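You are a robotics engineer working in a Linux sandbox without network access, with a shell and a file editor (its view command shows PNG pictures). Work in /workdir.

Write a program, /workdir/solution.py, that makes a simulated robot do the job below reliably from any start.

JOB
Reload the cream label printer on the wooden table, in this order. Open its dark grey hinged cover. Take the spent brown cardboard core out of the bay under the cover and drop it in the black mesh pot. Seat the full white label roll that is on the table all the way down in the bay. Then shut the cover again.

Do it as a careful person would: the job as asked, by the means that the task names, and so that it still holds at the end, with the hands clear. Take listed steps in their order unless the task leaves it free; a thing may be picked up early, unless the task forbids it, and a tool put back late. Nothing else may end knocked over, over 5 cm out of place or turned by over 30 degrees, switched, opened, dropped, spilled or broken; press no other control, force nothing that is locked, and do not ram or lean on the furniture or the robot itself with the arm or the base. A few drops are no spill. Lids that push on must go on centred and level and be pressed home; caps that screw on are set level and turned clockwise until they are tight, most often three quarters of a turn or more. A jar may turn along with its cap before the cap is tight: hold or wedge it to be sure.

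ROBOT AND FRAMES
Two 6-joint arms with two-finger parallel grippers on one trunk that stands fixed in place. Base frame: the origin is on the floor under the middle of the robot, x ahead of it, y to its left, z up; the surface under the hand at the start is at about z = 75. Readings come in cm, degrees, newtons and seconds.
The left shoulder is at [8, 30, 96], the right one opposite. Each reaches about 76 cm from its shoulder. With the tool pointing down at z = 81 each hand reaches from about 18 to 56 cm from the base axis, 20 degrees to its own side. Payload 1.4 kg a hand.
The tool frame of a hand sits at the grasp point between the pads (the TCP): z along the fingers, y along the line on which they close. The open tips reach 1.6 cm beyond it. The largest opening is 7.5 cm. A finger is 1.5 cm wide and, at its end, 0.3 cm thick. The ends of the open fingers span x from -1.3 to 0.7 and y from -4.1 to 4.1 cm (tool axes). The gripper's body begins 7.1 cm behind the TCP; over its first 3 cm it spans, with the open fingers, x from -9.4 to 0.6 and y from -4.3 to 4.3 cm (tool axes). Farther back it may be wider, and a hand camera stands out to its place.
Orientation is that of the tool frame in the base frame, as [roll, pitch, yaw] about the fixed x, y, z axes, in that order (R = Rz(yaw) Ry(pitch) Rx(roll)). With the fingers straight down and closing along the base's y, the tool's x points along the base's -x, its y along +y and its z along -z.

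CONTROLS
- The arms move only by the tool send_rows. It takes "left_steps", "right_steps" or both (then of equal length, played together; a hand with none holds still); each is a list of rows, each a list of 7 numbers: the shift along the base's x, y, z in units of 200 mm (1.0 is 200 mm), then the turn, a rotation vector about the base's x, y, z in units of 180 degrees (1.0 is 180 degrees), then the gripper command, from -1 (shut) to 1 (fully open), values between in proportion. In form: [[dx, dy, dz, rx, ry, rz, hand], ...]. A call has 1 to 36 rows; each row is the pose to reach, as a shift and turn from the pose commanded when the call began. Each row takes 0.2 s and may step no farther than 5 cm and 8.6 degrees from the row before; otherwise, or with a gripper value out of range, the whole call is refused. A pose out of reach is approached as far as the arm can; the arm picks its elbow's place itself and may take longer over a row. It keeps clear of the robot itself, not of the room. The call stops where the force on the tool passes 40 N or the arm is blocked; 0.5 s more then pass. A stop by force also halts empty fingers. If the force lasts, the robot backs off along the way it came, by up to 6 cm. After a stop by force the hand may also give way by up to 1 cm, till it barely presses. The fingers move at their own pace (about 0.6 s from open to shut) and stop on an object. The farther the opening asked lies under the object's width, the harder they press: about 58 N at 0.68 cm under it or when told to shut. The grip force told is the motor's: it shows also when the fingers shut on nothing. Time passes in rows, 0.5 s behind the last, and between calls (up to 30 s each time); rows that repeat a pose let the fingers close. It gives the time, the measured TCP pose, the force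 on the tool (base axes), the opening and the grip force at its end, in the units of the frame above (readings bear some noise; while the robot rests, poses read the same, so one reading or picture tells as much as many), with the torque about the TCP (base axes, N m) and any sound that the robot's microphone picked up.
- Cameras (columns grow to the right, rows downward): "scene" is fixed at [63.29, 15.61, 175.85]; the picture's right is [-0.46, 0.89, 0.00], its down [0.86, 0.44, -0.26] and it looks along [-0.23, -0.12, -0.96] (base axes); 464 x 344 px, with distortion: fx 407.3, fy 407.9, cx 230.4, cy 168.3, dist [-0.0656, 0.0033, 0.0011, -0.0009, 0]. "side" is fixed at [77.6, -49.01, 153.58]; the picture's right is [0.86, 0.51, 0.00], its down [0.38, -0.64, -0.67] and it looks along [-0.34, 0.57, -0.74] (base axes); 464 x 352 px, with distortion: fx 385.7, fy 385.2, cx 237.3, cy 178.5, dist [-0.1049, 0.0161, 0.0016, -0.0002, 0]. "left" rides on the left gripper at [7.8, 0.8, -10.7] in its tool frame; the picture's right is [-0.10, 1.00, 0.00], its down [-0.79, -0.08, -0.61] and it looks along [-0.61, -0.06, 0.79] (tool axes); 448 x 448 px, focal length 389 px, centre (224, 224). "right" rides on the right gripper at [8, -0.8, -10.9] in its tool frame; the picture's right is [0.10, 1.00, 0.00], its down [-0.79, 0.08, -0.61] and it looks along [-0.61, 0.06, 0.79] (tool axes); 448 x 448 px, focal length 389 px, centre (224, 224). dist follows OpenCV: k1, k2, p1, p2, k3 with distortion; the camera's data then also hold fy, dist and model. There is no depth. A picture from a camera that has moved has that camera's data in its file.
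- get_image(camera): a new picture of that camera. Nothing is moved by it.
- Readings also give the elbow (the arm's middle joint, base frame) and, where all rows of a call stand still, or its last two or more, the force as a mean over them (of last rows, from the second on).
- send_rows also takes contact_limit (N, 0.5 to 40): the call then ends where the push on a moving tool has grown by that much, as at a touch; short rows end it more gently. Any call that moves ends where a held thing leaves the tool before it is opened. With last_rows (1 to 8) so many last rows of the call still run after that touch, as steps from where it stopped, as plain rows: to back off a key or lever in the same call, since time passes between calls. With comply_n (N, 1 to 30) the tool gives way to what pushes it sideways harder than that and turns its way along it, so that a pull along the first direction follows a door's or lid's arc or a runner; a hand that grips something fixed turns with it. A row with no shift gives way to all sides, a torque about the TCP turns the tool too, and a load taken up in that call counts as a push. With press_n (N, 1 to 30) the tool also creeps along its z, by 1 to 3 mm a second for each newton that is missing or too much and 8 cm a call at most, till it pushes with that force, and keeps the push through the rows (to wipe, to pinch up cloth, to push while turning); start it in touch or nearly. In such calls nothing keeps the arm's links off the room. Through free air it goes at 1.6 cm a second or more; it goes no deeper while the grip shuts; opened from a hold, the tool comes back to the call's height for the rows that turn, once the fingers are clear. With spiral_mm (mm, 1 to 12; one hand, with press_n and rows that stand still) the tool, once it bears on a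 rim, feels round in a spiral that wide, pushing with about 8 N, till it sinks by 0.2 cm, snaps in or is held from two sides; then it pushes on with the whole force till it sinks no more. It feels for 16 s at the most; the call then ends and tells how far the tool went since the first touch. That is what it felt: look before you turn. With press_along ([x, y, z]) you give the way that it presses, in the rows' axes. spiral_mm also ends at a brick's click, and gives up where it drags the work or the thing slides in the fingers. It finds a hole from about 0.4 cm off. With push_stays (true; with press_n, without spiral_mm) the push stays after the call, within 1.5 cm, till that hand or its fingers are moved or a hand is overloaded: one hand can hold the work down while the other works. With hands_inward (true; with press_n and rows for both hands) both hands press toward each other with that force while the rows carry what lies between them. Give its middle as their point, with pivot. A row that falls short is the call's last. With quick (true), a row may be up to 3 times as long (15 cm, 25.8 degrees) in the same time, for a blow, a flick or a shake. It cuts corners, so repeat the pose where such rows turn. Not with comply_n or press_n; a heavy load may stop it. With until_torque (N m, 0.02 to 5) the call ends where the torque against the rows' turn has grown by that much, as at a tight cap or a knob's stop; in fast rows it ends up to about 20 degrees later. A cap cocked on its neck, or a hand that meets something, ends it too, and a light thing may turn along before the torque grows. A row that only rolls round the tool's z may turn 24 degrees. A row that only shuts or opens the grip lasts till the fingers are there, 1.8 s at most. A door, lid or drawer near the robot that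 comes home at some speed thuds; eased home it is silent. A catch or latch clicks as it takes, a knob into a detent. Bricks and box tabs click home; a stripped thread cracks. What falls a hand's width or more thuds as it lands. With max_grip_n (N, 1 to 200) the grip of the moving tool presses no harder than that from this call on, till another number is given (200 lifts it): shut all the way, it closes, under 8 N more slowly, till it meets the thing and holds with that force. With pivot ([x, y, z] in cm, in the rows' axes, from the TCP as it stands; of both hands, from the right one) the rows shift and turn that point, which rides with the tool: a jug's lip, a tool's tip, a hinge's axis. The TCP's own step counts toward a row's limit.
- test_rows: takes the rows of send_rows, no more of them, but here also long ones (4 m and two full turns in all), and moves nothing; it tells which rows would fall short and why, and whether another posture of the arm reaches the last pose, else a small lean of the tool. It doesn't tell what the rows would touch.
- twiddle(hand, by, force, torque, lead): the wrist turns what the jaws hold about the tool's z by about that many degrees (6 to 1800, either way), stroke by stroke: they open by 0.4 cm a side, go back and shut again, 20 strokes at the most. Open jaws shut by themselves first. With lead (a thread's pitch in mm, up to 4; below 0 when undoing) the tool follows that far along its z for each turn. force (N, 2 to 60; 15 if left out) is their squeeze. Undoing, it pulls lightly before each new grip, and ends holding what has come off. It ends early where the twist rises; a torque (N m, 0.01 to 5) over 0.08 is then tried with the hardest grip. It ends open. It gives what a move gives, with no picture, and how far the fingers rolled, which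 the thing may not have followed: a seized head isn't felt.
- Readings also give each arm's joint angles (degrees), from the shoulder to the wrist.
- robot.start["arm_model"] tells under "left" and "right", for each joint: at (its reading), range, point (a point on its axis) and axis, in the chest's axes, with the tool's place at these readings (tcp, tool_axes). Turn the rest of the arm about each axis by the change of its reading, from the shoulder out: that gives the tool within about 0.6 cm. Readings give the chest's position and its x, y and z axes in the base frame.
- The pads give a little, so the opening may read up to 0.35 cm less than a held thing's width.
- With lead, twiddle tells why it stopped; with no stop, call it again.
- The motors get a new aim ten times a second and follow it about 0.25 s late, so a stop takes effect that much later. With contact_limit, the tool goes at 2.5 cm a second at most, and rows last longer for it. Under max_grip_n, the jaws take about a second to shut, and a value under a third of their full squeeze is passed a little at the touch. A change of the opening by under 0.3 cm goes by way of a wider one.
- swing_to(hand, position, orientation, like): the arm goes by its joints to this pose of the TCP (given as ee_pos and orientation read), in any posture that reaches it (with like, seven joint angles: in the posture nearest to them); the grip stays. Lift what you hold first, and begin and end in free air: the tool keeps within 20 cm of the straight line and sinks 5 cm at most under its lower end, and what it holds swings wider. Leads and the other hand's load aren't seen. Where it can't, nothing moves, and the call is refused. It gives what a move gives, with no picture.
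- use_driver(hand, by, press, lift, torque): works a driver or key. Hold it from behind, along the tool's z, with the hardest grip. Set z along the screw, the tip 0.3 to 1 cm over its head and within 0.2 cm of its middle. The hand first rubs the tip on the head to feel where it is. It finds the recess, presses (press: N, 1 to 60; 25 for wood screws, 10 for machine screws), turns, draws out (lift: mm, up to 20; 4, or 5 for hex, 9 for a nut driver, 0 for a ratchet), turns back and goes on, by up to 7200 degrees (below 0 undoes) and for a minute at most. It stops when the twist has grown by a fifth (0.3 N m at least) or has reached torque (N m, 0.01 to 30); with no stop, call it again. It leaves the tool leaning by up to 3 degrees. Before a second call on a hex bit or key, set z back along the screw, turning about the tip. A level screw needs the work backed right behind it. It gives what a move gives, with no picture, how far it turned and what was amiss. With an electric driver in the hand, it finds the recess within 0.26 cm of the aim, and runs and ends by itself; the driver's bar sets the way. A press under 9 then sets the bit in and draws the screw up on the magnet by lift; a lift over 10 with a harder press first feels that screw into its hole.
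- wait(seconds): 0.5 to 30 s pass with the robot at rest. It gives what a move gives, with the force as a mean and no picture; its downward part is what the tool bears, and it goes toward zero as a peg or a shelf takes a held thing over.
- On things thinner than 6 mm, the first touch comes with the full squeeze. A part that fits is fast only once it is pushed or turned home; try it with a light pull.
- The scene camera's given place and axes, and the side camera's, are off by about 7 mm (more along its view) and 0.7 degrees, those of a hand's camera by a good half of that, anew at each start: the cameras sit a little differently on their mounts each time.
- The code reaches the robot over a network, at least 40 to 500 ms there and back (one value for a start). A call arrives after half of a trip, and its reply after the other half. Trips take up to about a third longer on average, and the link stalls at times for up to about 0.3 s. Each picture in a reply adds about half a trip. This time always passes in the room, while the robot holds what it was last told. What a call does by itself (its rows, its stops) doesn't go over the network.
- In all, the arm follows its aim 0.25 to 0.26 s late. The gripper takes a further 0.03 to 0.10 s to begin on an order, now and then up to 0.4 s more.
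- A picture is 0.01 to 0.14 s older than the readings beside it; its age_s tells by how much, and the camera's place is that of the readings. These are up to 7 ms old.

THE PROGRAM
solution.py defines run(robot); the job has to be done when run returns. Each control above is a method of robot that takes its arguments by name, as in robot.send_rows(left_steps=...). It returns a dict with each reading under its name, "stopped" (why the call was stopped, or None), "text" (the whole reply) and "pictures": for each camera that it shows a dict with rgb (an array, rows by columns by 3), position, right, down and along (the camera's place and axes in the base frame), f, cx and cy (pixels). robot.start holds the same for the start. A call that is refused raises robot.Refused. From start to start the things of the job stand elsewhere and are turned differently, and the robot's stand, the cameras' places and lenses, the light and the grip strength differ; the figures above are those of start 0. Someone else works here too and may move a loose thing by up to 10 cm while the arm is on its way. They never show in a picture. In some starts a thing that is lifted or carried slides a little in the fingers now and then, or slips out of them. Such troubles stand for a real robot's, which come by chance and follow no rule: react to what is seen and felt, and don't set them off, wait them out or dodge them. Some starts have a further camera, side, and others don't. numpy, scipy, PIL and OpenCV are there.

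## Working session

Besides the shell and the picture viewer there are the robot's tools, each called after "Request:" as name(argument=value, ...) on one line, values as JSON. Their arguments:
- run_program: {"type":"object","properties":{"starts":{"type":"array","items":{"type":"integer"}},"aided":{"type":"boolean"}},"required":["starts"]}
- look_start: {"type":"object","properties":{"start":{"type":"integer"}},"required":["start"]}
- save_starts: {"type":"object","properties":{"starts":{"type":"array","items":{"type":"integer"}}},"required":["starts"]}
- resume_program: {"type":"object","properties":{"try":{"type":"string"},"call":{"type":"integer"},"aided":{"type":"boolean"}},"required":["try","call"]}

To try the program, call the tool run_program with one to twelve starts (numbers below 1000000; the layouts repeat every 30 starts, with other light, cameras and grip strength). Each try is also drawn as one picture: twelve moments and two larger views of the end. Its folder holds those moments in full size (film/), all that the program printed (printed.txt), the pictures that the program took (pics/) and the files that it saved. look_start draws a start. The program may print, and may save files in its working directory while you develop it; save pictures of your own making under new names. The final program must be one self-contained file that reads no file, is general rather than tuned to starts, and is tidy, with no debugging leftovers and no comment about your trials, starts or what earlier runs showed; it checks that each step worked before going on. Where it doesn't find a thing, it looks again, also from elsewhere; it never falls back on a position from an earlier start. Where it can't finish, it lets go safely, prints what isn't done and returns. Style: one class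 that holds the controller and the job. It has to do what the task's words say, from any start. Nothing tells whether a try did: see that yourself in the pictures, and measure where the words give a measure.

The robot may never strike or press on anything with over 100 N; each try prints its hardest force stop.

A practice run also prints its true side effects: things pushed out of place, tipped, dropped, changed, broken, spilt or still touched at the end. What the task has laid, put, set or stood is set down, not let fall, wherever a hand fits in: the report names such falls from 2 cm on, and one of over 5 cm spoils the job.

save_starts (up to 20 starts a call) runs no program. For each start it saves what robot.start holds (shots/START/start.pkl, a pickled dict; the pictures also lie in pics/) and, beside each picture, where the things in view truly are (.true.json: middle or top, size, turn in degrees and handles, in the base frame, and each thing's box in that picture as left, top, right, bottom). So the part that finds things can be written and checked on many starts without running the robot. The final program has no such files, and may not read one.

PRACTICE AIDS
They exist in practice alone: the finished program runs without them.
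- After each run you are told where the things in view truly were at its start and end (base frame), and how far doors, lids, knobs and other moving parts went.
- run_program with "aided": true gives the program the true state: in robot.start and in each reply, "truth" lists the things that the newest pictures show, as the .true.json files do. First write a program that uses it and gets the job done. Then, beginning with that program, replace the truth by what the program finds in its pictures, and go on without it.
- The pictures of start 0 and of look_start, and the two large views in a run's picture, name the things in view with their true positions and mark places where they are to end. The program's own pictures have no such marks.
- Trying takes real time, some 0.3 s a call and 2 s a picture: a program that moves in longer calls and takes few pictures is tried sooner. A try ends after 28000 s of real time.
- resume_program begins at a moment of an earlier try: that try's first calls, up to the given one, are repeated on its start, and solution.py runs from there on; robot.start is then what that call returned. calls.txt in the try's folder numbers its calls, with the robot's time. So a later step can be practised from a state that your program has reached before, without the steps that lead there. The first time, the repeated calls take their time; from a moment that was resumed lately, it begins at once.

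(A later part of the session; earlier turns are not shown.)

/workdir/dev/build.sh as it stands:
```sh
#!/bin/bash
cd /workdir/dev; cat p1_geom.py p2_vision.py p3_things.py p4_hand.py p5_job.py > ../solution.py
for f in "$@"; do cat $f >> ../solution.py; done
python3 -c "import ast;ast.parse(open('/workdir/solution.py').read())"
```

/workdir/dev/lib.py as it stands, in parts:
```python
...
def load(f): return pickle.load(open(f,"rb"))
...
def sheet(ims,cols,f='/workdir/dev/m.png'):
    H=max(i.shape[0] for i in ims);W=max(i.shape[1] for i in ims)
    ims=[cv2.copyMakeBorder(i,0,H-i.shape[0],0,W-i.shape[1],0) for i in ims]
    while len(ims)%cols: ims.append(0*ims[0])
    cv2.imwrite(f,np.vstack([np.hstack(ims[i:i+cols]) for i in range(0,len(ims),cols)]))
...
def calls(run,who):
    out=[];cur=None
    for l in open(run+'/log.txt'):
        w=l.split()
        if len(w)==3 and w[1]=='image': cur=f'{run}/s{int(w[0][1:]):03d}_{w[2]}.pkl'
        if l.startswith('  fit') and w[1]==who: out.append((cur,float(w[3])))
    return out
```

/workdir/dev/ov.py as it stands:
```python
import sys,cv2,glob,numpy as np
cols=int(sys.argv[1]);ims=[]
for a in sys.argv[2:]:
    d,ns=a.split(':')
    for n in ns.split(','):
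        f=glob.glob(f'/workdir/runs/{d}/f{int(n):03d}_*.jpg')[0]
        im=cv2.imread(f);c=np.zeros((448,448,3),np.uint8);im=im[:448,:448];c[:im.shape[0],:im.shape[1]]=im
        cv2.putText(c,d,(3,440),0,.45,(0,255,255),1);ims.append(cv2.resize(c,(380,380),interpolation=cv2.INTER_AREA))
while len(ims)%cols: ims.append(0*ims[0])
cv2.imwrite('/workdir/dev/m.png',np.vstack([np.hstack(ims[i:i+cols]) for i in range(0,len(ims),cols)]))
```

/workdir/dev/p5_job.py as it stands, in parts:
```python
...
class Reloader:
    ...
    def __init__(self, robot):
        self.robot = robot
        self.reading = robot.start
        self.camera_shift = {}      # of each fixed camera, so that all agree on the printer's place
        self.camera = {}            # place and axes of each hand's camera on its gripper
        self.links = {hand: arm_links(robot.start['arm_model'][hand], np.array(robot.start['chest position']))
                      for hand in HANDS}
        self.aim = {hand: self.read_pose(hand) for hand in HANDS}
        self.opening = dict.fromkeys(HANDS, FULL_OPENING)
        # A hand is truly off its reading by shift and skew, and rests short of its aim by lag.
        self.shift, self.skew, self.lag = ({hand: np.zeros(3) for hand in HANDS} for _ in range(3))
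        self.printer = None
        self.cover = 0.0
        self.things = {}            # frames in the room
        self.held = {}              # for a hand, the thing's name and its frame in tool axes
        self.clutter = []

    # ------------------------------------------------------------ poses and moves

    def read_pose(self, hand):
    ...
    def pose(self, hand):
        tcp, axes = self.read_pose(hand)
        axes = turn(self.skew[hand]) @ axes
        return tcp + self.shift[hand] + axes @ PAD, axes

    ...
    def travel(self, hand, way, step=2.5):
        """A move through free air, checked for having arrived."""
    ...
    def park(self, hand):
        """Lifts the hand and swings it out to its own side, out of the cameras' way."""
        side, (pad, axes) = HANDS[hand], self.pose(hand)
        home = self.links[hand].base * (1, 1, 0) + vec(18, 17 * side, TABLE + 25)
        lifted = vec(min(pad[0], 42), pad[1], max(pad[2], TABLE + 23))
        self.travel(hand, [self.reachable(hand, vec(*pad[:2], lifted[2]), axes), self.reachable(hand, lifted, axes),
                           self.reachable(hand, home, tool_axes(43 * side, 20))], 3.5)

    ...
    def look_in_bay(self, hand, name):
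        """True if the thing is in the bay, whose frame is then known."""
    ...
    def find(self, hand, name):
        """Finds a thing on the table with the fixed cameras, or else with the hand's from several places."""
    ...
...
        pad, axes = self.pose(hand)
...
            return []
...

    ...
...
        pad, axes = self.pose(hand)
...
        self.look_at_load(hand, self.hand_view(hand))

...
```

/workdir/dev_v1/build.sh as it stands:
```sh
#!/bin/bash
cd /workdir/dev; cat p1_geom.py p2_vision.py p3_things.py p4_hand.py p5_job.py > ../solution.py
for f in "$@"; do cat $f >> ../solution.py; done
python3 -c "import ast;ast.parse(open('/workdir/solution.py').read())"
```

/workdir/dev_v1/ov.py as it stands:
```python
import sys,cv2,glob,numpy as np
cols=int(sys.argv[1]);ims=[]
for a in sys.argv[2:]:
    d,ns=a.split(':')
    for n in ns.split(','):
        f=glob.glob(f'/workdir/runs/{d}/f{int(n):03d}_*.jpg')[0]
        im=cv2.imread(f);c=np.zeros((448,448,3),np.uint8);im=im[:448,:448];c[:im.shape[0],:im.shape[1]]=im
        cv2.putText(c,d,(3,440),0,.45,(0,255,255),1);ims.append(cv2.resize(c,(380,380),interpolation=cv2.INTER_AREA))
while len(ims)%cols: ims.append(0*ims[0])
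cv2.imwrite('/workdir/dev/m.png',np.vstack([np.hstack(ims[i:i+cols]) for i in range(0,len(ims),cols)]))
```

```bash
        """The held thing's name and its frame in the room."""
        (name, (own, top)), (pad, axes) = self.held[hand], self.pose(hand)
        return name, (axes @ own, pad + axes @ (top - PAD))

    def load_point(self, hand):
        """The point by which the held thing is steered, a little under its middle, from the pad in tool axes."""
        name, (own, top) = self.held[hand]
        return top - 0.6 * LENGTH[name] * own[:, 2] - PAD

    def carrying(self, hand, foot, heading, leans=(0, 70)):
        """The pose in which the held thing's foot is at that place, as upright as leans and reach allow."""
        name, (own, _) = self.held[hand]
        upright = np.degrees(np.arctan2(-own[0, 2], -own[2, 2]))
        lean = np.clip(upright, *leans)
        slant = np.radians(abs(lean - upright))
        height = 0.4 * LENGTH[name] * np.cos(slant) + RADIUS[name] * np.sin(slant)
        return self.reachable(hand, foot + height * UP, tool_axes(heading, lean), self.load_point(hand))

    def way_out(self, hand):
        """From over the printer, the poses that lead to the hand's own side, past cover and buttons."""
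        pad, axes = self.pose(hand)
        _, y, z = self.from_printer(pad)
        if y * HANDS[hand] > 10:
            return []
        return [self.reachable(hand, self.in_printer(-3.5, aside, z), axes) for aside in (y, 12 * HANDS[hand])]

    def plan_grip(self, hand, name):
        """The roomiest grip: the thing's frame with its top at the fingers, the hand's axes and its way in."""
        frame, options = self.things[name], []
        bearing = self.bearing(hand, frame[1])
        if tilt(frame) > 50:
            for end in (frame, moved(name, frame, np.zeros(3), 180 * unit(np.cross(frame[0][:, 2], UP)))):
                along = end[0][:, 2]
                options += [(end, turn(along * roll) @ tool_axes(heading_of(along), lean),
                             ((lean + 5) / 20) ** 2 + (roll / 50) ** 2)
                            for lean in range(-10, 41, 5) for roll in range(-40, 41, 10)]
        else:
            best, scope = (np.mean(BAY_LEANS), 10) if name == 'roll' else (30, 25)
            options = [(frame, tool_axes(bearing + aside, lean), (aside / 80) ** 2 + ((lean - best) / scope) ** 2)
                       for aside in range(-75, 76, 5) for lean in range(12, 51, 2)]

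        def way_in(axes):
            if name == 'roll' and tilt(frame) < 50:     # from the side, where its roundness guides the fingers
                back = np.cross(UP, axes[:, 1])
                return [a * back + b * UP for a, b in ((4.5, 7), (3.5, 3), (3.5, 0), (1.8, 0), (0, 0))]
            return [-axes[:, 2] * away for away in (9, 5, 2.2, 0)]

        def cost(option):
            (own, top), axes, awkward = option
            pads = top - GRIP_DEPTH[name] * own[:, 2] + np.array(way_in(axes)[::-1] + [2 * UP, 10 * UP])
            return self.cramp(hand, pads, axes, GRIP_OPENING[name], obstacles) + awkward + (axes[:, 1] @ own[:, 2] / 0.3) ** 2

        obstacles = self.solids(name)
        frame, axes, _ = min(options, key=cost)
        return frame, axes, way_in(axes)

    def take(self, hand, name):
        """Closes in on the thing, looking at each stage, grips it and lifts it to the carrying height."""
        def spot():
            return self.things[name][1] - GRIP_DEPTH[name] * self.things[name][0][:, 2]

        def look(spread):
            view = self.hand_view(hand)
            if self.in_bay(name):
                self.look_at_printer(hand, view)
                frame = self.measure(self.in_room(hand, view), name, [self.things[name]], [0.4, 0.4, 0.2, 2, 2, 0.1],
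                                     self.solids(name))
                if frame is not None:
                    self.things[name] = frame
                    return
            elif self.look_on_table(hand, view, name, spread):
                return
            raise RuntimeError(f'the {name} is no longer where it was')

        self.things[name], axes, way_in = self.plan_grip(hand, name)
        first = spot() + way_in[0]
        self.set_opening(hand, GRIP_OPENING[name])
        above = [] if self.in_bay(name) else self.way_out(hand) + [self.reachable(hand, vec(*first[:2], CARRY + 7), axes)]
        self.travel(hand, above + [self.reachable(hand, first, axes)])
        look(1.1)
        for k, offset in enumerate(way_in[1:]):
            room = GRIP_OPENING[name] / 2 - RADIUS[name]
            self.settle(hand, *self.reachable(hand, spot() + offset, axes), 0.3 if k == 0 else min(0.25, 0.7 * room), 0.7)
            look(0.4)
        pad, axes = self.pose(hand)
        if np.linalg.norm(spot() - pad) > 0.9:
            raise RuntimeError(f'the fingers do not get round the {name}')
        if abs(self.grip(hand, GRIP_FORCE[name]) - 2 * RADIUS[name]) > 0.5:
            raise RuntimeError(f'the fingers missed the {name}')
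        own, top = self.things.pop(name)
        own = axes.T @ own
        own = turn(np.degrees(np.cross(own[:, 2], unit(own[:, 2] * (1, 0, 1))))) @ own      # the pads set it straight
        self.held[hand] = name, (own, (axes.T @ (top - pad) + PAD) * (1, 0, 1))
        self.lift(hand)

    def lift(self, hand):
        pad, axes = self.pose(hand)
        rise = max(CARRY - lowest(*self.load(hand)), 0.1)
        self.travel(hand, [self.reachable(hand, pad + height * UP, axes) for height in np.linspace(0, rise, 6)[1:]], 1.0)
        self.look_at_load(hand, self.hand_view(hand))

    def let_go(self, hand, opening):
        """Opens the fingers and draws them up and away."""
        name, frame = self.load(hand)
        self.things[name] = frame
        del self.held[hand]
        self.set_opening(hand, opening)
        pad, axes = self.pose(hand)
        away = unit(UP - 0.5 * axes[:, 2])
        self.move(hand, [self.reachable(hand, pad + distance * away, axes) for distance in (2.5, 6)], 0.7)

    def set_aside(self, hand):
        """Stands the held thing on a free spot of the table."""
        name, obstacles, options = self.held[hand][0], self.solids(), []
        for heading in HANDS[hand] * np.arange(-35, 16, 5):
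            for reach in (38, 42, 46, 50):
                foot = self.links[hand].base * (1, 1, 0) + turn([0, 0, heading]) @ vec(reach, 0, TABLE)
                pad, axes = self.carrying(hand, foot, heading)
                room = min(distances(solid, foot + UP) for solid in obstacles + self.clutter) - RADIUS[name]
                options.append((self.cramp(hand, [pad], axes, FULL_OPENING, obstacles) + max(0, 7 - room) ** 2
                                + 0.01 * reach, heading, *foot[:2]))
        _, heading, x, y = min(options)
        self.travel(hand, self.way_out(hand) + [self.carrying(hand, vec(x, y, CARRY), heading)], 1.5)
        for z in (4, 1.5, 0):
            self.look_at_load(hand, self.hand_view(hand))
            self.settle(hand, *self.carrying(hand, vec(x, y, TABLE + z), heading), 0.3, 0.8, 3)
        self.let_go(hand, FULL_OPENING)

    # ------------------------------------------------------------ the cover

    def lift_cover(self, hand):
        """Pinches the ends of the tab and raises the cover far enough for a finger to get under."""
        start = self.cover if self.cover > 3 else 0.0
        above = vec(0, 0, 0.65)
        axes = self.reachable(hand, self.on_cover(start + 14, TAB) + above, tool_axes(self.facing(), 20))[1]
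        self.set_opening(hand, 6.6)
        spot = self.on_cover(start, TAB) + above
        self.sight_printer(hand, spot + 2.5 * UP, axes)
        self.settle(hand, spot + 0.7 * UP, axes, 0.25)
        if not self.look_at_printer(hand, self.hand_view(hand)):
            raise RuntimeError('the printer is no longer where it was')
        self.settle(hand, spot, axes, 0.15, 0.4)
        if abs(self.grip(hand, 16) - TAB_WIDTH) > 0.5:
            raise RuntimeError("the fingers missed the cover's tab")
        self.lag[hand] = 0.8 * UP
        self.move(hand, [self.reachable(hand, self.on_cover(angle, TAB) + above, axes)
                         for angle in np.linspace(start, 42, 12)[1:]], 0.8)
        self.cover = 40.0
        self.set_opening(hand, 6.6)
        pad, axes = self.pose(hand)
        self.travel(hand, [self.reachable(hand, pad + self.printer[0] @ vec(-0.5, 0, 2), axes)], 1)

    def push_cover_open(self, hand):
        """Sets the shut fingers under the raised cover and swings it back."""
        def at(angle, radius=11.3):
            lean = np.interp(angle, (20, 100), (52, 58))
            return self.reachable(hand, self.on_cover(angle, vec(-radius, 0, -1.3)), tool_axes(self.facing(), lean))

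        start = min(max(self.cover - 9, 17.0), 80.0)
        self.set_opening(hand, 0.3)
        self.travel(hand, [at(start + 4, 17.5), at(start, 15.5)])
        self.settle(hand, *at(start, 15.5), 0.4)
        self.move(hand, [at(angle) for angle in np.linspace(start, COVER_OPEN - 3, 20)], 1.0)
        self.settle(hand, *at(COVER_OPEN), 0.25, 0.4, 3)
        self.cover = COVER_OPEN
        self.travel(hand, [at(80)])
        self.set_opening(hand, FULL_OPENING)

    def open_cover(self, hand):
        axes = tool_axes(self.facing(), 25)
        self.sight_printer(hand, self.in_printer(-12, 0, RIM + 12), axes)
        if self.cover < 22:
            self.lift_cover(hand)
            self.sight_printer(hand, self.in_printer(-11, 0, RIM + 13), axes)
        if 22 <= self.cover < COVER_OPEN - 4:
            self.push_cover_open(hand)
            self.sight_printer(hand, self.in_printer(-8, 6 * HANDS[hand], RIM + 10),
                               tool_axes(self.facing() - 25 * HANDS[hand], 30))
        if self.cover < COVER_OPEN - 5:
            raise RuntimeError('the cover is not open')

    def shut_cover(self, hand):
        """Reaches round the cover's side with the shut fingers, draws it down and eases it home."""
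        side = HANDS[hand]

        def at(angle, above, aside=4.8):
            heading = self.facing() - side * np.interp(angle, (0, 70), (45, 65))
            lean = np.interp(angle, (10, 80), (35, 75))
            return self.reachable(hand, self.on_cover(angle, vec(-9.5, side * aside, above)), tool_axes(heading, lean))

        def sight():
            self.sight_printer(hand, self.in_printer(-8, 6 * side, RIM + 9), tool_axes(self.facing() - 30 * side, 30))

        sight()
        start = max(self.cover, 12.0)
        self.set_opening(hand, 0.3)
        beside = self.reachable(hand, self.in_printer(-2, 13 * side, RIM + 13), at(start, 4)[1])
        self.travel(hand, [beside, at(start, 0, 12), at(start, 4, 10)], 2)
        self.settle(hand, *at(start, 4, 10), 0.5)
        self.move(hand, [at(start, 4)] + [at(angle, 1.6) for angle in np.linspace(start, 12, 20)], 1.0)
        self.move(hand, [at(angle, 1.4) for angle in np.linspace(10, 0, 10)], 0.3)
        for above in (1.1, 0.7, 0.3, -0.1, -0.5):
            if 'click' in self.reading['text']:
                break
            self.move(hand, [at(0, above)], 0.2)
        self.travel(hand, [at(0, 6)], 1)
        self.cover = 0.0
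        self.set_opening(hand, FULL_OPENING)
        sight()
        if self.cover > 1.5:
            raise RuntimeError('the cover is still ajar')

    # ------------------------------------------------------------ core and roll

    def drop_core(self, hand):
        """Takes the held core to the pot and lets it go as far down in it as the hand gets."""
        if 'pot' not in self.things:
            self.find(hand, 'pot')
        pot = self.things['pot'][1]
        heading = self.bearing(hand, pot)
        before = vec(*pot[:2], CARRY) - 7 * turn([0, 0, heading])[:, 0]
        self.travel(hand, self.way_out(hand) + [self.carrying(hand, before, heading)], 1.6)
        for spread, z in ((1.2, LENGTH['pot'] + 1.8), (0.5, LENGTH['pot'] - 2.5), (0.5, POT_FLOOR + 1.3), (0.4, None)):
            view = self.hand_view(hand)
            if spread > 1 or z == LENGTH['pot'] - 2.5:
                self.look_at_load(hand, view)
            if not self.look_on_table(hand, view, 'pot', spread):
                del self.things['pot']
                raise RuntimeError('the pot is no longer where it was')
            if z is None or z < 5 and tilt(self.load(hand)[1]) > 12:
                break
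            self.settle(hand, *self.carrying(hand, vec(*self.things['pot'][1][:2], TABLE + z), heading), 0.3)
        self.let_go(hand, 4.2)
        del self.things['core']

    def remove_core(self, hand):
        if hand not in self.held:
            if not self.look_in_bay(hand, 'core'):
                if self.look_in_pot(hand):
                    return
                self.park(hand)
                self.find(hand, 'core')
            self.take(hand, 'core')
        self.drop_core(hand)
        if not self.look_in_pot(hand):
            raise RuntimeError('the core is not in the pot')

    def roll_is_seated(self, hand):
        if not self.look_in_bay(hand, 'roll'):
            return False
        frame = self.things['roll']
        return tilt(frame) < 6 and frame[1][2] < TABLE + BAY_FLOOR + LENGTH['roll'] + 0.45

    def seat_roll(self, hand):
        """Takes the held roll in over the bay's side and lowers it onto the floor."""
        side, floor = HANDS[hand], self.in_printer(0, 0, BAY_FLOOR)

        def cramp(heading):
            pad, axes = self.carrying(hand, floor, heading, BAY_LEANS)
            return self.cramp(hand, [pad, pad + 2 * UP], axes, FULL_OPENING, self.solids())

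        def at(x, y, z):
            return self.carrying(hand, self.in_printer(x, y, z), heading, BAY_LEANS)

        heading, height = min(self.facing() - side * np.arange(30, 61, 2), key=cramp), CARRY - TABLE
        pad, axes = self.pose(hand)
        x, y, z = self.from_printer(pad)
        if y * side > 8:
            aside = side * max(y * side, 13)
            self.travel(hand, [self.reachable(hand, self.in_printer(min(x, -3.5), aside, z), axes),
                               at(-3.5, 13 * side, height)], 1.6)
            self.look_at_load(hand, self.hand_view(hand))
        self.travel(hand, [at(-3.5, 4 * side, height)], 1.6)
        for k, z in enumerate((height - 1, RIM - 2, BAY_FLOOR + 2, BAY_FLOOR + 0.1)):
            view = self.hand_view(hand)
            if not self.look_at_printer(hand, view, [self.cover] if k == 0 else None) and z > BAY_FLOOR + 2:
                raise RuntimeError('the printer is no longer where it was')
            self.look_at_load(hand, view)
            if self.settle(hand, *at(0, 0, z), 0.28, 0.8 if z > BAY_FLOOR + 1 else 0.4, 4) > 1.0:
                raise RuntimeError('the roll does not go down into the bay')
        self.let_go(hand, FULL_OPENING)

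    def load_roll(self, hand):
        if hand not in self.held:
            if self.roll_lifted and self.roll_is_seated(hand):
                return
            if 'roll' not in self.things or not self.in_bay('roll'):
                self.park(hand)
                self.find(hand, 'roll')
            self.roll_lifted = True
            self.take(hand, 'roll')
        if tilt(self.load(hand)[1]) > 25:
            self.set_aside(hand)
            self.park(hand)
            self.find(hand, 'roll')
            self.take(hand, 'roll')
        self.seat_roll(hand)
        if not self.roll_is_seated(hand):
            raise RuntimeError('the roll is not seated')

    # ------------------------------------------------------------ the whole job

    def back_off(self, hand):
        """Gets a hand clear after trouble: straight up with what it still holds, else open and away."""
        if hand in self.held:
            self.reading = self.robot.wait(seconds=1)
            if not self.has_lost_hold(hand):
                self.lift(hand)
                return
            del self.held[hand]
        if self.reading[hand + '_opening'] > self.opening[hand] + 0.5:
            self.set_opening(hand, min(self.reading[hand + '_opening'] + 1.5, FULL_OPENING))
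        pad, axes = self.pose(hand)
        self.travel(hand, [self.reachable(hand, pad - 5 * axes[:, 2], axes)], 1)
        self.set_opening(hand, FULL_OPENING)
        self.park(hand)

    def attempt(self, step, hand):
        """Does a step and parks the hand, with fresh tries. Gives what went wrong last, or None."""
        trouble = None
        for _ in range(TRIES):
            try:
                if trouble:
                    self.back_off(hand)
                    if hand not in self.held and self.printer is not None:
                        self.locate_printer()
                step(hand)
                self.park(hand)
                return None
            except (RuntimeError, self.robot.Refused) as error:
                trouble = str(error)
        return trouble

    def give_up(self, hand):
        self.back_off(hand)
        if hand in self.held:
            self.set_aside(hand)

    def run(self):
        self.roll_lifted = False
        steps = [('finding the printer', self.survey, 'left'), ('opening the cover', self.open_cover, 'left'),
                 ('dropping the core in the pot', self.remove_core, 'right'),
                 ('seating the roll', self.load_roll, 'left'), ('shutting the cover', self.shut_cover, 'left')]
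        for k, (_, step, hand) in enumerate(steps):
            trouble = self.attempt(step, hand)
            if trouble:
                self.attempt(self.give_up, hand)
                print(f'Stopped: {trouble}. Not done: ' + ', '.join(name for name, _, _ in steps[k:]) + '.')
                return
        print('The core is in the pot, the roll is seated and the cover is shut.')


def run(robot):
    Reloader(robot).run()
E
sed -i 's/^from collections import namedtuple/from collections import namedtuple\nfrom itertools import chain/' p1_geom.py
python3 - <<'E'
s=open('/workdir/dev/dbg.py').read()
a=s.index('_Trouble_init = ');b=s.index('def run(robot)')
s=s[:a]+'''class RuntimeError(RuntimeError):
    def __init__(self, *a): super().__init__(*a); _log('TROUBLE', *a); print(f'c{_S["call"]} trouble:', *a)
'''+s[b:]
s=s.replace("who = sys._getframe(1).f_code.co_name","who = sys._getframe(1).f_code.co_name\n    if who == 'measure': who = sys._getframe(2).f_code.co_name\n    if who == 'look_inside': who = sys._getframe(3).f_code.co_name")
s=s.replace("""n {len(edge_support(v, so)[1])} x', x,""","""n {len(_s)} cov {_s[_o < 2].sum() / max(np.sum(_o < 2), 25):.2f} x', x,""").replace("    v, so = scene(x)\n","    v, so = scene(x); _o, _s = edge_support(v, so)\n")
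s=s.replace("if rep['stopped'] or extra: print","if rep['stopped'] or (extra and st[-1] != 'shut_cover'): print")
s=s.replace("('play', 'move', 'run', 'g')","('play', 'move', 'run', 'g', 'attempt')")
open('/workdir/dev/dbg.py','w').write(s)
E
./build.sh dbg.py; python3 -m pyflakes ../solution.py 2>&1 | head
```

```text
python3.13: No module named pyflakes
```

```bash
cd /workdir/dev; python3 - <<'E'
s=open('p5_job.py').read()
s=s.replace("""        if hand not in self.held:
            if not self.look_in_bay(hand, 'core'):""","""        if 'pot' not in self.things:
            self.find(hand, 'pot')
        if hand not in self.held:
            if not self.look_in_bay(hand, 'core'):""")
s=s.replace("""        if 'pot' not in self.things:
            self.find(hand, 'pot')
        pot = self.things['pot'][1]
""","""        pot = self.things['pot'][1]
""")
s=s.replace("""        self.roll_lifted = False
        steps""","        steps").replace("        self.clutter = []\n\n    # ---","        self.clutter = []\n        self.roll_lifted = False\n\n    # ---")
s=s.replace("""                self.lift(hand)
                return
""","""                self.lift(hand)
                self.travel(hand, [self.pose(hand)] + self.way_out(hand), 1.6)
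                return
""")
s=s.replace("if hand not in self.held and self.printer is not None:","if self.printer is not None:")
s=s.replace("""                self.park(hand)
                self.find(hand, 'core')""","""                self.park(hand)
                self.find(hand, 'pot')
                self.find(hand, 'core')""")
open('p5_job.py','w').write(s)
E
./build.sh dbg.py
```

```text
(no output)
```

Request:
run_program(starts=[9,12,17], aided=true)

```text
start 9: the program ran to its end; ended at 439 s after 187 calls; force stops 0; side effects: none; picture: runs/012_start9/film.png
truly, at the start (base frame, cm): label printer lid middle [48.1, 3.0, 85.9], turned to -0.0 degrees (shut 0.0, open 105.0); pen pot middle [45.2, -31.3, 79.9], turned -130.0 degrees; label roll middle [46.9, 17.5, 79.0], turned -86.0 degrees; packing tape roll middle [44.9, 41.1, 81.0], turned -89.0 degrees; print button middle [38.4, 7.2, 85.6], slid to -0.0 (shut 0.0, open 0.3); label printer middle [40.2, 3.0, 80.2], turned -90.0 degrees; printer power switch middle [38.4, -1.4, 85.6], turned to 12.0 degrees (shut -12.0, open 12.0); label printer cord middle [63.3, -9.9, 78.5]; flat adapter box lid middle [78.7, 31.6, 79.8], turned to -0.0 degrees (shut 0.0, open 170.0); flat adapter box middle [78.7, 31.2, 77.4], turned -92.0 degrees; gashed adapter box lid middle [78.6, 19.9, 79.8], turned to -0.0 degrees (shut 0.0, open 170.0); gashed adapter box middle [78.6, 19.5, 77.4], turned -92.0 degrees; long box middle [79.6, 45.7, 78.9], turned -95.0 degrees; label printer plug middle [74.7, -4.9, 77.1], turned -86.0 degrees
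truly, at the end (base frame, cm): label printer lid middle [56.1, 3.0, 92.3], turned to 101.8 degrees (shut 0.0, open 105.0); spent label core middle [45.4, -31.6, 79.4], turned -129.0 degrees; pen pot middle [45.2, -31.3, 79.9], turned -130.0 degrees; label roll middle [48.1, 2.8, 81.0], turned -123.0 degrees; packing tape roll middle [44.9, 41.1, 81.0], turned -89.0 degrees; print button middle [38.4, 7.2, 85.6], slid to -0.0 (shut 0.0, open 0.3)
truly, parts that move: label printer lid turns from 0 (shut) to 105 (open) degrees: -0 at the start, -0 to 101.8 on the way, 101.8 at the end; print button slides from 0 (shut) to 3 (open) mm: -0 at the start, -0 to -0 on the way, -0 at the end; printer power switch turns from -12 (shut) to 12 (open) degrees: 12 at the start, 12 to 12 on the way, 12 at the end; flat adapter box lid turns from 0 (shut) to 170 (open) degrees: -0 at the start, -0 to -0 on the way, -0 at the end; gashed adapter box lid turns from 0 (shut) to 170 (open) degrees: -0 at the start, -0 to -0 on the way, -0 at the end; long box lid turns from 0 (shut) to 170 (open) degrees: -0 at the start, -0 to -0 on the way, -0 at the end
c107 trouble: the roll is not seated
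c126 trouble: the roll is no longer where it was
c145 trouble: the roll is no longer where it was
c164 trouble: the roll is no longer where it was
c183 trouble: the roll is no longer where it was
Stopped: the roll is no longer where it was. Not done: seating the roll, shutting the cover.

start 12: the program ran to its end; ended at 387 s after 176 calls; force stops 0; side effects: none; picture: runs/012_start12/film.png
truly, at the start (base frame, cm): label printer lid middle [53.1, -2.0, 85.9], turned to -0.0 degrees (shut 0.0, open 105.0); pen pot middle [51.5, -26.1, 79.9], turned -170.0 degrees; label roll middle [53.1, 14.5, 79.0], turned -78.0 degrees; packing tape roll middle [49.9, 36.1, 81.0], turned -89.0 degrees; free end of the packing tape roll middle [49.8, 42.0, 79.1], turned to 0.0 degrees (shut -10.0, open 178.0); printer power switch middle [43.4, -6.4, 85.6], turned to 12.0 degrees (shut -12.0, open 12.0); print button middle [43.4, 2.2, 85.6], slid to -0.0 (shut 0.0, open 0.3); label printer middle [45.2, -2.0, 80.2], turned -90.0 degrees; label printer cord middle [68.3, -14.9, 78.5]; flat adapter box lid middle [83.7, 26.6, 79.8], turned to -0.0 degrees (shut 0.0, open 170.0)
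truly, at the end (base frame, cm): label printer lid middle [61.3, -2.0, 92.3], turned to 103.2 degrees (shut 0.0, open 105.0); spent label core middle [51.7, -26.5, 79.4], turned -116.0 degrees; pen pot middle [51.5, -26.1, 79.9], turned -171.0 degrees; label roll middle [53.4, -2.6, 81.0], turned -107.0 degrees; packing tape roll middle [49.9, 36.1, 81.0], turned -89.0 degrees; printer power switch middle [43.4, -6.4, 85.6], turned to 12.0 degrees (shut -12.0, open 12.0)
truly, parts that move: label printer lid turns from 0 (shut) to 105 (open) degrees: -0 at the start, -0 to 103.2 on the way, 103.2 at the end; free end of the packing tape roll turns from -10 (shut) to 178 (open) degrees: 0 at the start, 0 to 0 on the way, 0 at the end; printer power switch turns from -12 (shut) to 12 (open) degrees: 12 at the start, 12 to 12 on the way, 12 at the end; print button slides from 0 (shut) to 3 (open) mm: -0 at the start, -0 to -0 on the way, -0 at the end; flat adapter box lid turns from 0 (shut) to 170 (open) degrees: -0 at the start, -0 to -0 on the way, -0 at the end; gashed adapter box lid turns from 0 (shut) to 170 (open) degrees: -0 at the start, -0 to -0 on the way, -0 at the end; long box lid turns from 0 (shut) to 170 (open) degrees: -0 at the start, -0 to -0 on the way, -0 at the end
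c112 trouble: the roll is not seated
c127 trouble: the roll is no longer where it was
c142 trouble: the roll is no longer where it was
c157 trouble: the roll is no longer where it was
c172 trouble: the roll is no longer where it was
Stopped: the roll is no longer where it was. Not done: seating the roll, shutting the cover.

start 17: the program ran to its end; ended at 444 s after 214 calls; force stops 0; side effects: none; picture: runs/012_start17/film.png
truly, at the start (base frame, cm): label printer lid middle [53.1, 8.0, 85.9], turned to -0.0 degrees (shut 0.0, open 105.0); pen pot middle [49.1, -22.7, 79.9], turned -114.0 degrees; label roll middle [42.0, 27.2, 79.0], turned 105.0 degrees; print button middle [43.4, 12.2, 85.6], slid to -0.0 (shut 0.0, open 0.3); packing tape roll middle [49.9, 46.1, 81.0], turned -89.0 degrees; label printer middle [45.2, 8.0, 80.2], turned -90.0 degrees; printer power switch middle [43.4, 3.6, 85.6], turned to 12.0 degrees (shut -12.0, open 12.0); label printer cord middle [68.3, -4.9, 78.5]
truly, at the end (base frame, cm): label printer lid middle [62.1, 7.7, 92.3], turned to 104.7 degrees (shut 0.0, open 105.0); spent label core middle [49.2, -22.9, 79.4], turned -118.0 degrees; pen pot middle [48.9, -22.9, 79.9], turned -111.0 degrees; label roll middle [54.7, 8.1, 81.0], turned 47.0 degrees; packing tape roll middle [49.9, 46.1, 81.0], turned -89.0 degrees; free end of the full spare tape roll middle [32.4, 89.0, 98.4], turned to 0.0 degrees (shut -10.0, open 178.0); print button middle [44.6, 13.7, 85.6], slid to -0.0 (shut 0.0, open 0.3)
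truly, parts that move: label printer lid turns from 0 (shut) to 105 (open) degrees: -0 at the start, -0 to 105 on the way, 104.7 at the end; print button slides from 0 (shut) to 3 (open) mm: -0 at the start, -0 to -0 on the way, -0 at the end; printer power switch turns from -12 (shut) to 12 (open) degrees: 12 at the start, 12 to 12 on the way, 12 at the end; free end of the full spare tape roll turns from -10 (shut) to 178 (open) degrees: 0 at the start, 0 to 0 on the way, 0 at the end; gashed adapter box lid turns from 0 (shut) to 170 (open) degrees: -0 at the start, -0 to -0 on the way, -0 at the end; flat adapter box lid turns from 0 (shut) to 170 (open) degrees: -0 at the start, -0 to -0 on the way, -0 at the end; long box lid turns from 0 (shut) to 170 (open) degrees: -0 at the start, -0 to -0 on the way, -0 at the end; small flat box lid turns from 0 (shut) to 170 (open) degrees: -0 at the start, -0 to -0 on the way, -0 at the end
c120 trouble: the roll is not seated
c162 trouble: the roll is no longer where it was
c185 trouble: the left arm falls short of [62.  3. 84.]
c186 ['back_off', 'travel'] stopped in row 7 (left hand): the arm was blocked (hand on something outside); the commanded pose is now the measured one ['stops so far: 1', 'stopped in row 7 (left hand): the arm was blocked (hand on something outside); the commanded pose is now the measured one']
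c186 trouble: the left arm was stopped: stopped in row 7 (left hand): the arm was blocked (hand on something outside); the commanded pose is now the measured one
c187 ['back_off', 'travel'] None ['stops so far: 1']
c188 ['back_off', 'set_opening'] None ['stops so far: 1']
c189 ['park', 'travel'] None ['stops so far: 1']
c192 ['sight_printer', 'travel'] None ['stops so far: 1']
c194 ['sight_printer', 'travel'] None ['stops so far: 1']
c196 ['park', 'travel'] None ['stops so far: 1']
c199 ['find', 'travel'] None ['stops so far: 1']
c203 ['find', 'travel'] None ['stops so far: 1']
c207 ['find', 'travel'] None ['stops so far: 1']
c210 trouble: the roll is not to be seen
c211 ['back_off', 'travel'] None ['stops so far: 1']
c212 ['back_off', 'set_opening'] None ['stops so far: 1']
c213 ['park', 'travel'] None ['stops so far: 1']
c214 ['park', 'travel'] None ['stops so far: 1']
Stopped: the roll is not to be seen. Not done: seating the roll, shutting the cover.
```

```bash
cd /workdir/dev; for r in 9 12 17; do grep -B4 -m1 TROUBLE ../runs/012_start$r/log.txt | grep fit | cut -c1-120; done; grep -A22 '^c162' ../runs/012_start17/log.txt | grep -v 'settle' | cut -c1-150 | head -14;  grep -B12 -A3 '^c185' ../runs/012_start17/log.txt | cut -c1-150
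```

```text
  fit059 look_at_printer seen 0.79 n 380 cov 1.00 x [  0.16   1.64   0.38  -0.42  -1.49   1.14 102.51] dx [-0.02 -0.18  
  fit060 look_in_bay seen 0.47 n 119 cov 0.42 x [-0.34 -0.12  0.21  0.87 -0.34  0.  ] dx [-0.34 -0.12  0.21  0.87 -0.34 
  fit057 look_at_printer seen 0.77 n 352 cov 1.00 x [ -0.29   1.45  -0.6    0.56   3.5    2.82 103.51] dx [ 0.12 -0.06 -
  fit058 look_in_bay seen 0.47 n 118 cov 0.42 x [-0.04 -0.43  0.12  0.84 -0.27  0.  ] dx [-0.04 -0.43  0.12  0.84 -0.27 
  fit055 look_at_printer seen 0.76 n 340 cov 0.99 x [  0.51  -0.58   0.81  -4.73  -3.65   4.04 101.41] dx [-0.02 -0.35 -
  fit056 look_in_bay seen 0.49 n 115 cov 0.43 x [-0.21 -0.2   0.24  0.76 -0.03  0.  ] dx [-0.21 -0.2   0.24  0.76 -0.03 
c162 image left
  fit172 look_on_table seen 0.58 n 68 cov 0.58 x [ 0.32  0.75  0.57 -0.34 -0.08  0.04] dx [ 0.32  0.75  0.57 -0.34 -0.08  0.04]
TROUBLE the roll is no longer where it was
c163 t284.1 l back_off/travel n7 [72.53, 33.26, 79.16] [132.2, -9.3, 84.7] F [-5.2, 0.3, -2.8] o 7.49 0.1 q4 66.7 lag [0. 0. 0.]
c164 t285.2 l back_off/set_opening n2 [72.72, 33.27, 79.43] [131.8, -9.3, 84.8] F [-4.0, 0.4, -2.4] o 7.49 0.0 q4 66.3 lag [0. 0. 0.]
c165 t292.8 l park/travel n35 [23.06, 47.27, 98.94] [175.3, 22.4, -143.2] F [-0.4, -2.4, -2.5] o 7.49 0.1 q4 118.0 lag [0. 0. 0.]
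c166 image scene
  fit173 find_printer seen 0.93 n 277 cov 1.00 x [54.47  8.14 74.88  0.02] dx [ 0.17 -0.16 -0.12  0.02]
c167 image side
  fit174 find_printer seen 0.90 n 256 cov 0.88 x [54.36  8.18 74.93  0.09] dx [-0.44  0.38 -0.07  0.09]
c168 t298.2 l sight_printer/travel n19 [48.24, 13.43, 91.83] [176.5, 22.3, 135.1] F [-4.9, 2.2, -1.1] o 7.49 0.1 q4 81.1 lag [0. 0. 0.]
c169 image left
  fit175 look_at_printer seen 0.86 n 332 cov 0.99 x [  0.74  -0.17   0.89  -3.99  -3.04   4.25 101.44] dx [ 0.02  0.43 -0.51  0.78 -2.19  0.13 -0.3 ]
  fit176 look_in_bay seen 0.46 n 104 cov 0.45 x [-0.3  -0.61  0.25 -4.48  1.45 -0.  ] dx [-0.3  -0.61  0.25 -4.48  1.45 -0.  ]
  fit245 search_table seen 0.96 n 24 cov 0.96 x [64.75 -1.38 -0.59 -0.06] dx [-0.05 -0.18 -0.59 -0.06]
  fit246 search_table seen 0.45 n 29 cov 0.45 x [66.99 -3.91  6.4  -0.1 ] dx [ 0.19  0.09  6.4  -0.1 ]
  fit247 search_table seen 0.44 n 12 cov 0.44 x [66.7   0.28  2.38  0.18] dx [-0.1   0.28  2.38  0.18]
  fit248 search_table seen 0.43 n 13 cov 0.43 x [67.15 -0.05 -1.52  0.48] dx [-0.45  0.35 -1.52  0.48]
  fit249 search_table seen 0.72 n 18 cov 0.72 x [64.19 -1.2  14.16 -0.15] dx [ 0.19  0.   14.16 -0.15]
c183 t346.9 l take/set_opening n2 [27.93, 14.89, 98.78] [177.9, 9.2, 140.3] F [-0.4, 2.1, -1.1] o 7.49 0.0 q4 102.3 lag [0. 0. 0.]
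      TRUTH label printer lid 105.0
      TRUTH label roll ((55.4, 7.8, 82.3), 15)
      TRUTH label printer ((47.2, 8.3, 83.6), 15)
c184 t352.9 l take/travel n27 [63.09, 3.22, 90.47] [-130.4, 35.3, -155.5] F [-4.8, 3.2, 9.0] o 7.46 0.1 q4 72.4 lag [0. 0. 0.]
      TRUTH label roll ((56.2, 7.8, 82.4), 19)
      TRUTH label printer ((47.8, 8.3, 84.5), 19)
c185 t354.5 l take/travel n5 [63.29, 3.08, 88.81] [-131.6, 32.3, -155.9] F [-10.9, 8.6, 20.7] o 7.42 0.0 q4 69.0 lag [0. 0. 0.]
TROUBLE the left arm falls short of [62.  3. 84.]
      TRUTH label printer lid 104.7
      TRUTH label roll ((54.7, 8.1, 81.0), 0)
```

```bash
cd /workdir/dev; grep -B60 '^c161' ../runs/012_start17/log.txt | grep search_table | sort -k4 -r | head -2 | cut -c1-100; grep -h look_in_pot ../runs/012_*/log.txt | cut -c1-100; grep look_in_pot ../runs/012_start9/log.txt | head -1 | cut -c6-8
```

```text
  fit160 search_table seen 0.91 n 30 cov 0.91 x [72.94 34.93  5.33  0.24] dx [-0.26 -0.27  5.33  0.2
  fit142 search_table seen 0.58 n 59 cov 0.61 x [ 30.9  -34.24  -1.96  -0.  ] dx [ 0.1   0.16 -1.96 
c68 t123.1 r look_in_pot/travel n4 [51.53, -25.88, 91.7] [176.1, 16.6, 177.2] F [-6.1, -0.4, -1.8] o
  fit028 look_in_pot seen 0.61 n 95 cov 0.61 x [ 0.04 -0.41  0.14 -0.35  1.56 -0.  ] dx [ 0.04 -0.41
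  fit029 look_in_pot seen 0.52 n 101 cov 0.52 x [ 0.27  0.93  0.16 -1.69 -0.19  0.  ] dx [ 0.27  0.9
  fit030 look_in_pot seen 0.55 n 101 cov 0.55 x [  0.27   0.93   0.14   9.85 -19.52  -0.  ] dx [  0.
  fit031 look_in_pot seen 0.56 n 91 cov 0.56 x [  0.14  -1.5    0.31  -6.44 -19.49  -0.  ] dx [  0.1
  fit032 look_in_pot seen 0.55 n 92 cov 0.55 x [ 0.17 -1.51  0.29  4.75 -0.37 -0.  ] dx [ 0.17 -1.51
  fit033 look_in_pot seen 0.78 n 107 cov 0.78 x [ 2.4  -0.53 -0.23  8.73 -9.05  0.  ] dx [ 2.4  -0.5
c75 t115.0 r look_in_pot/travel n5 [49.18, -22.5, 91.33] [179.6, 14.4, -169.4] F [-6.4, -1.5, -1.7] 
  fit029 look_in_pot seen 0.71 n 96 cov 0.71 x [ 0.09 -0.01  0.14  0.18  1.67  0.  ] dx [ 0.09 -0.01
  fit030 look_in_pot seen 0.53 n 102 cov 0.53 x [ 0.2   1.21  0.17 -3.23  1.45  0.  ] dx [ 0.2   1.2
  fit031 look_in_pot seen 0.55 n 93 cov 0.55 x [ -0.25   1.27   0.31   9.69 -11.29   0.  ] dx [ -0.2
  fit032 look_in_pot seen 0.71 n 90 cov 0.71 x [ -0.22  -0.14   0.3    9.55 -13.87  -0.  ] dx [ -0.2
  fit033 look_in_pot seen 0.54 n 99 cov 0.54 x [ 0.62 -1.08  0.18  5.44 -5.75 -0.  ] dx [ 0.62 -1.08
  fit034 look_in_pot seen 0.54 n 100 cov 0.54 x [ 0.69 -1.02  0.17 -5.01 12.79 -0.  ] dx [ 0.69 -1.0
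  fit035 look_in_pot seen 0.68 n 107 cov 0.68 x [ 2.23  0.84 -0.2   0.92 -5.83 -0.  ] dx [ 2.23  0.8
c64 t123.9 r look_in_pot/travel n4 [45.08, -31.34, 91.08] [178.5, 14.7, 177.7] F [-4.6, -0.2, -0.9] 
  fit029 look_in_pot seen 0.67 n 107 cov 0.67 x [ 0.57 -0.15 -0.11  1.38 -4.44 -0.  ] dx [ 0.57 -0.1
  fit030 look_in_pot seen 0.52 n 107 cov 0.52 x [ 0.66  0.96 -0.   -3.46 -5.3   0.  ] dx [ 0.66  0.9
  fit031 look_in_pot seen 0.55 n 96 cov 0.55 x [ -0.21  -0.14   0.22  -9.3  -14.67   0.  ] dx [ -0.2
  fit032 look_in_pot seen 0.66 n 96 cov 0.66 x [ -0.24  -0.33   0.26   9.82 -14.57  -0.  ] dx [ -0.2
  fit033 look_in_pot seen 0.55 n 107 cov 0.55 x [ 0.86 -1.15 -0.09  7.96 -8.09 -0.  ] dx [ 0.86 -1.1
  fit034 look_in_pot seen 0.71 n 107 cov 0.71 x [  2.73  -0.51  -0.31   6.84 -12.14   0.  ] dx [  2.
  fit035 look_in_pot seen 0.60 n 107 cov 0.60 x [  2.6    0.25  -0.27  -4.1  -10.68  -0.  ] dx [  2.
123
```

```bash
cd /workdir/dev; n=$(grep look_in_pot ../runs/012_start9/log.txt | head -1 | cut -c6-8); m=$(grep look_in_pot ../runs/012_start12/log.txt | head -1 | cut -c6-8); k=$(grep -B80 '^c161' ../runs/012_start17/log.txt | grep search_table | sort -k4 -r | head -1 | cut -c6-8); python3 ov.py 4 012_start9:60,$n 012_start12:$m 012_start17:176,$k,172,245
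```

```text
(no output)
```

View /workdir/dev/m.png

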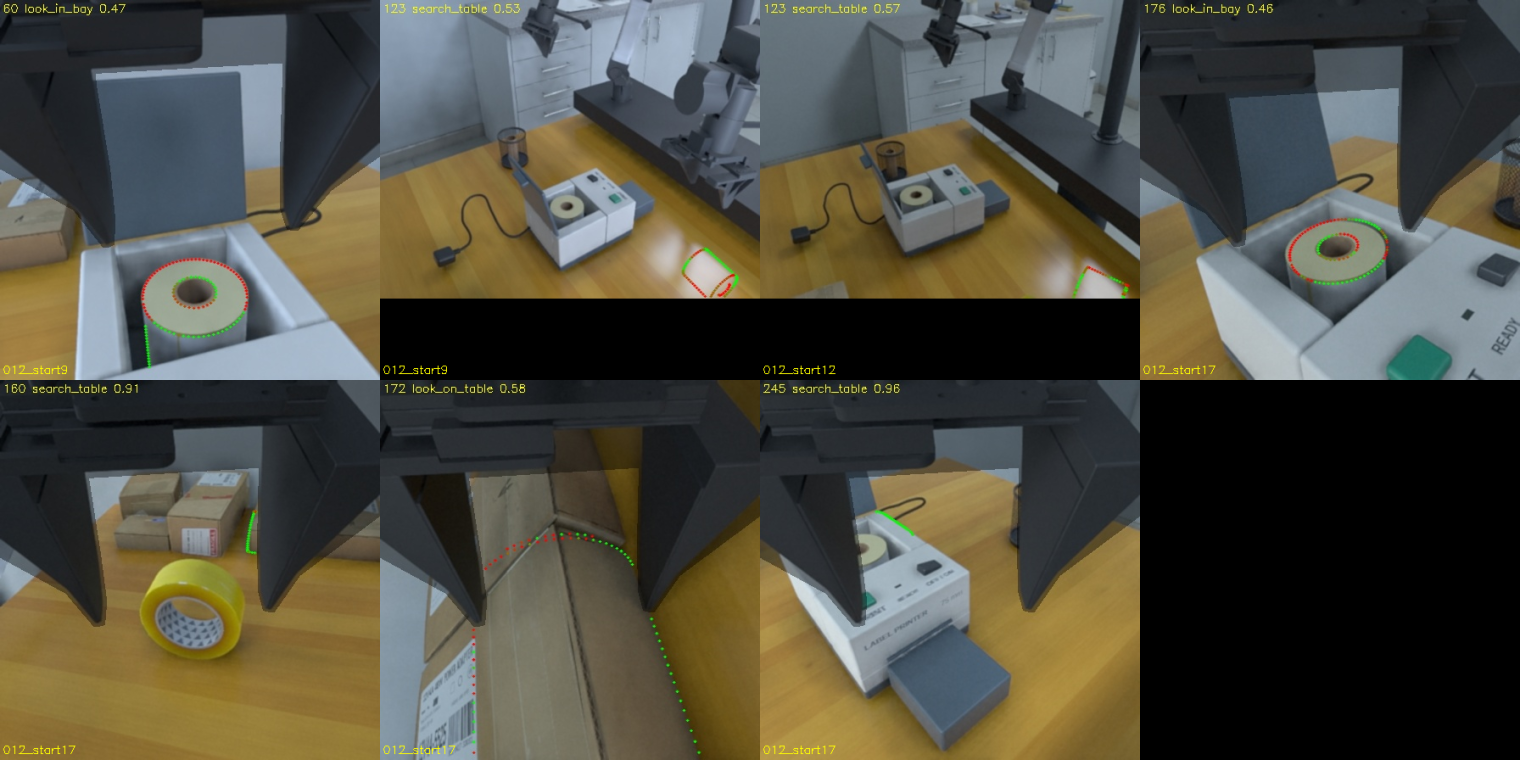

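```bash
cd /workdir/dev; cat > t12.py <<'E'
exec(open('lib.py').read())
ims=[]
for r in (9,12,17):
    run=f'../runs/012_start{r}'
    f=calls(run,'look_in_pot')[0][0]; im=load(f)['pic']['rgb'][::-1,::-1]; ims.append(im[130:440,70:380])
for r in (9,12,17):
    run=f'../runs/012_start{r}'
    f=[c for c in calls(run,'look_in_bay') if 'left' in c[0]][0][0]; im=load(f)['pic']['rgb'][::-1,::-1]; ims.append(im[130:440,70:380])
sheet([cv2.resize((255*(i/255.)**.8).astype(np.uint8)[...,::-1],(400,400),interpolation=cv2.INTER_CUBIC) for i in ims],3)
E
python3 t12.py
```

```text
(no output)
```

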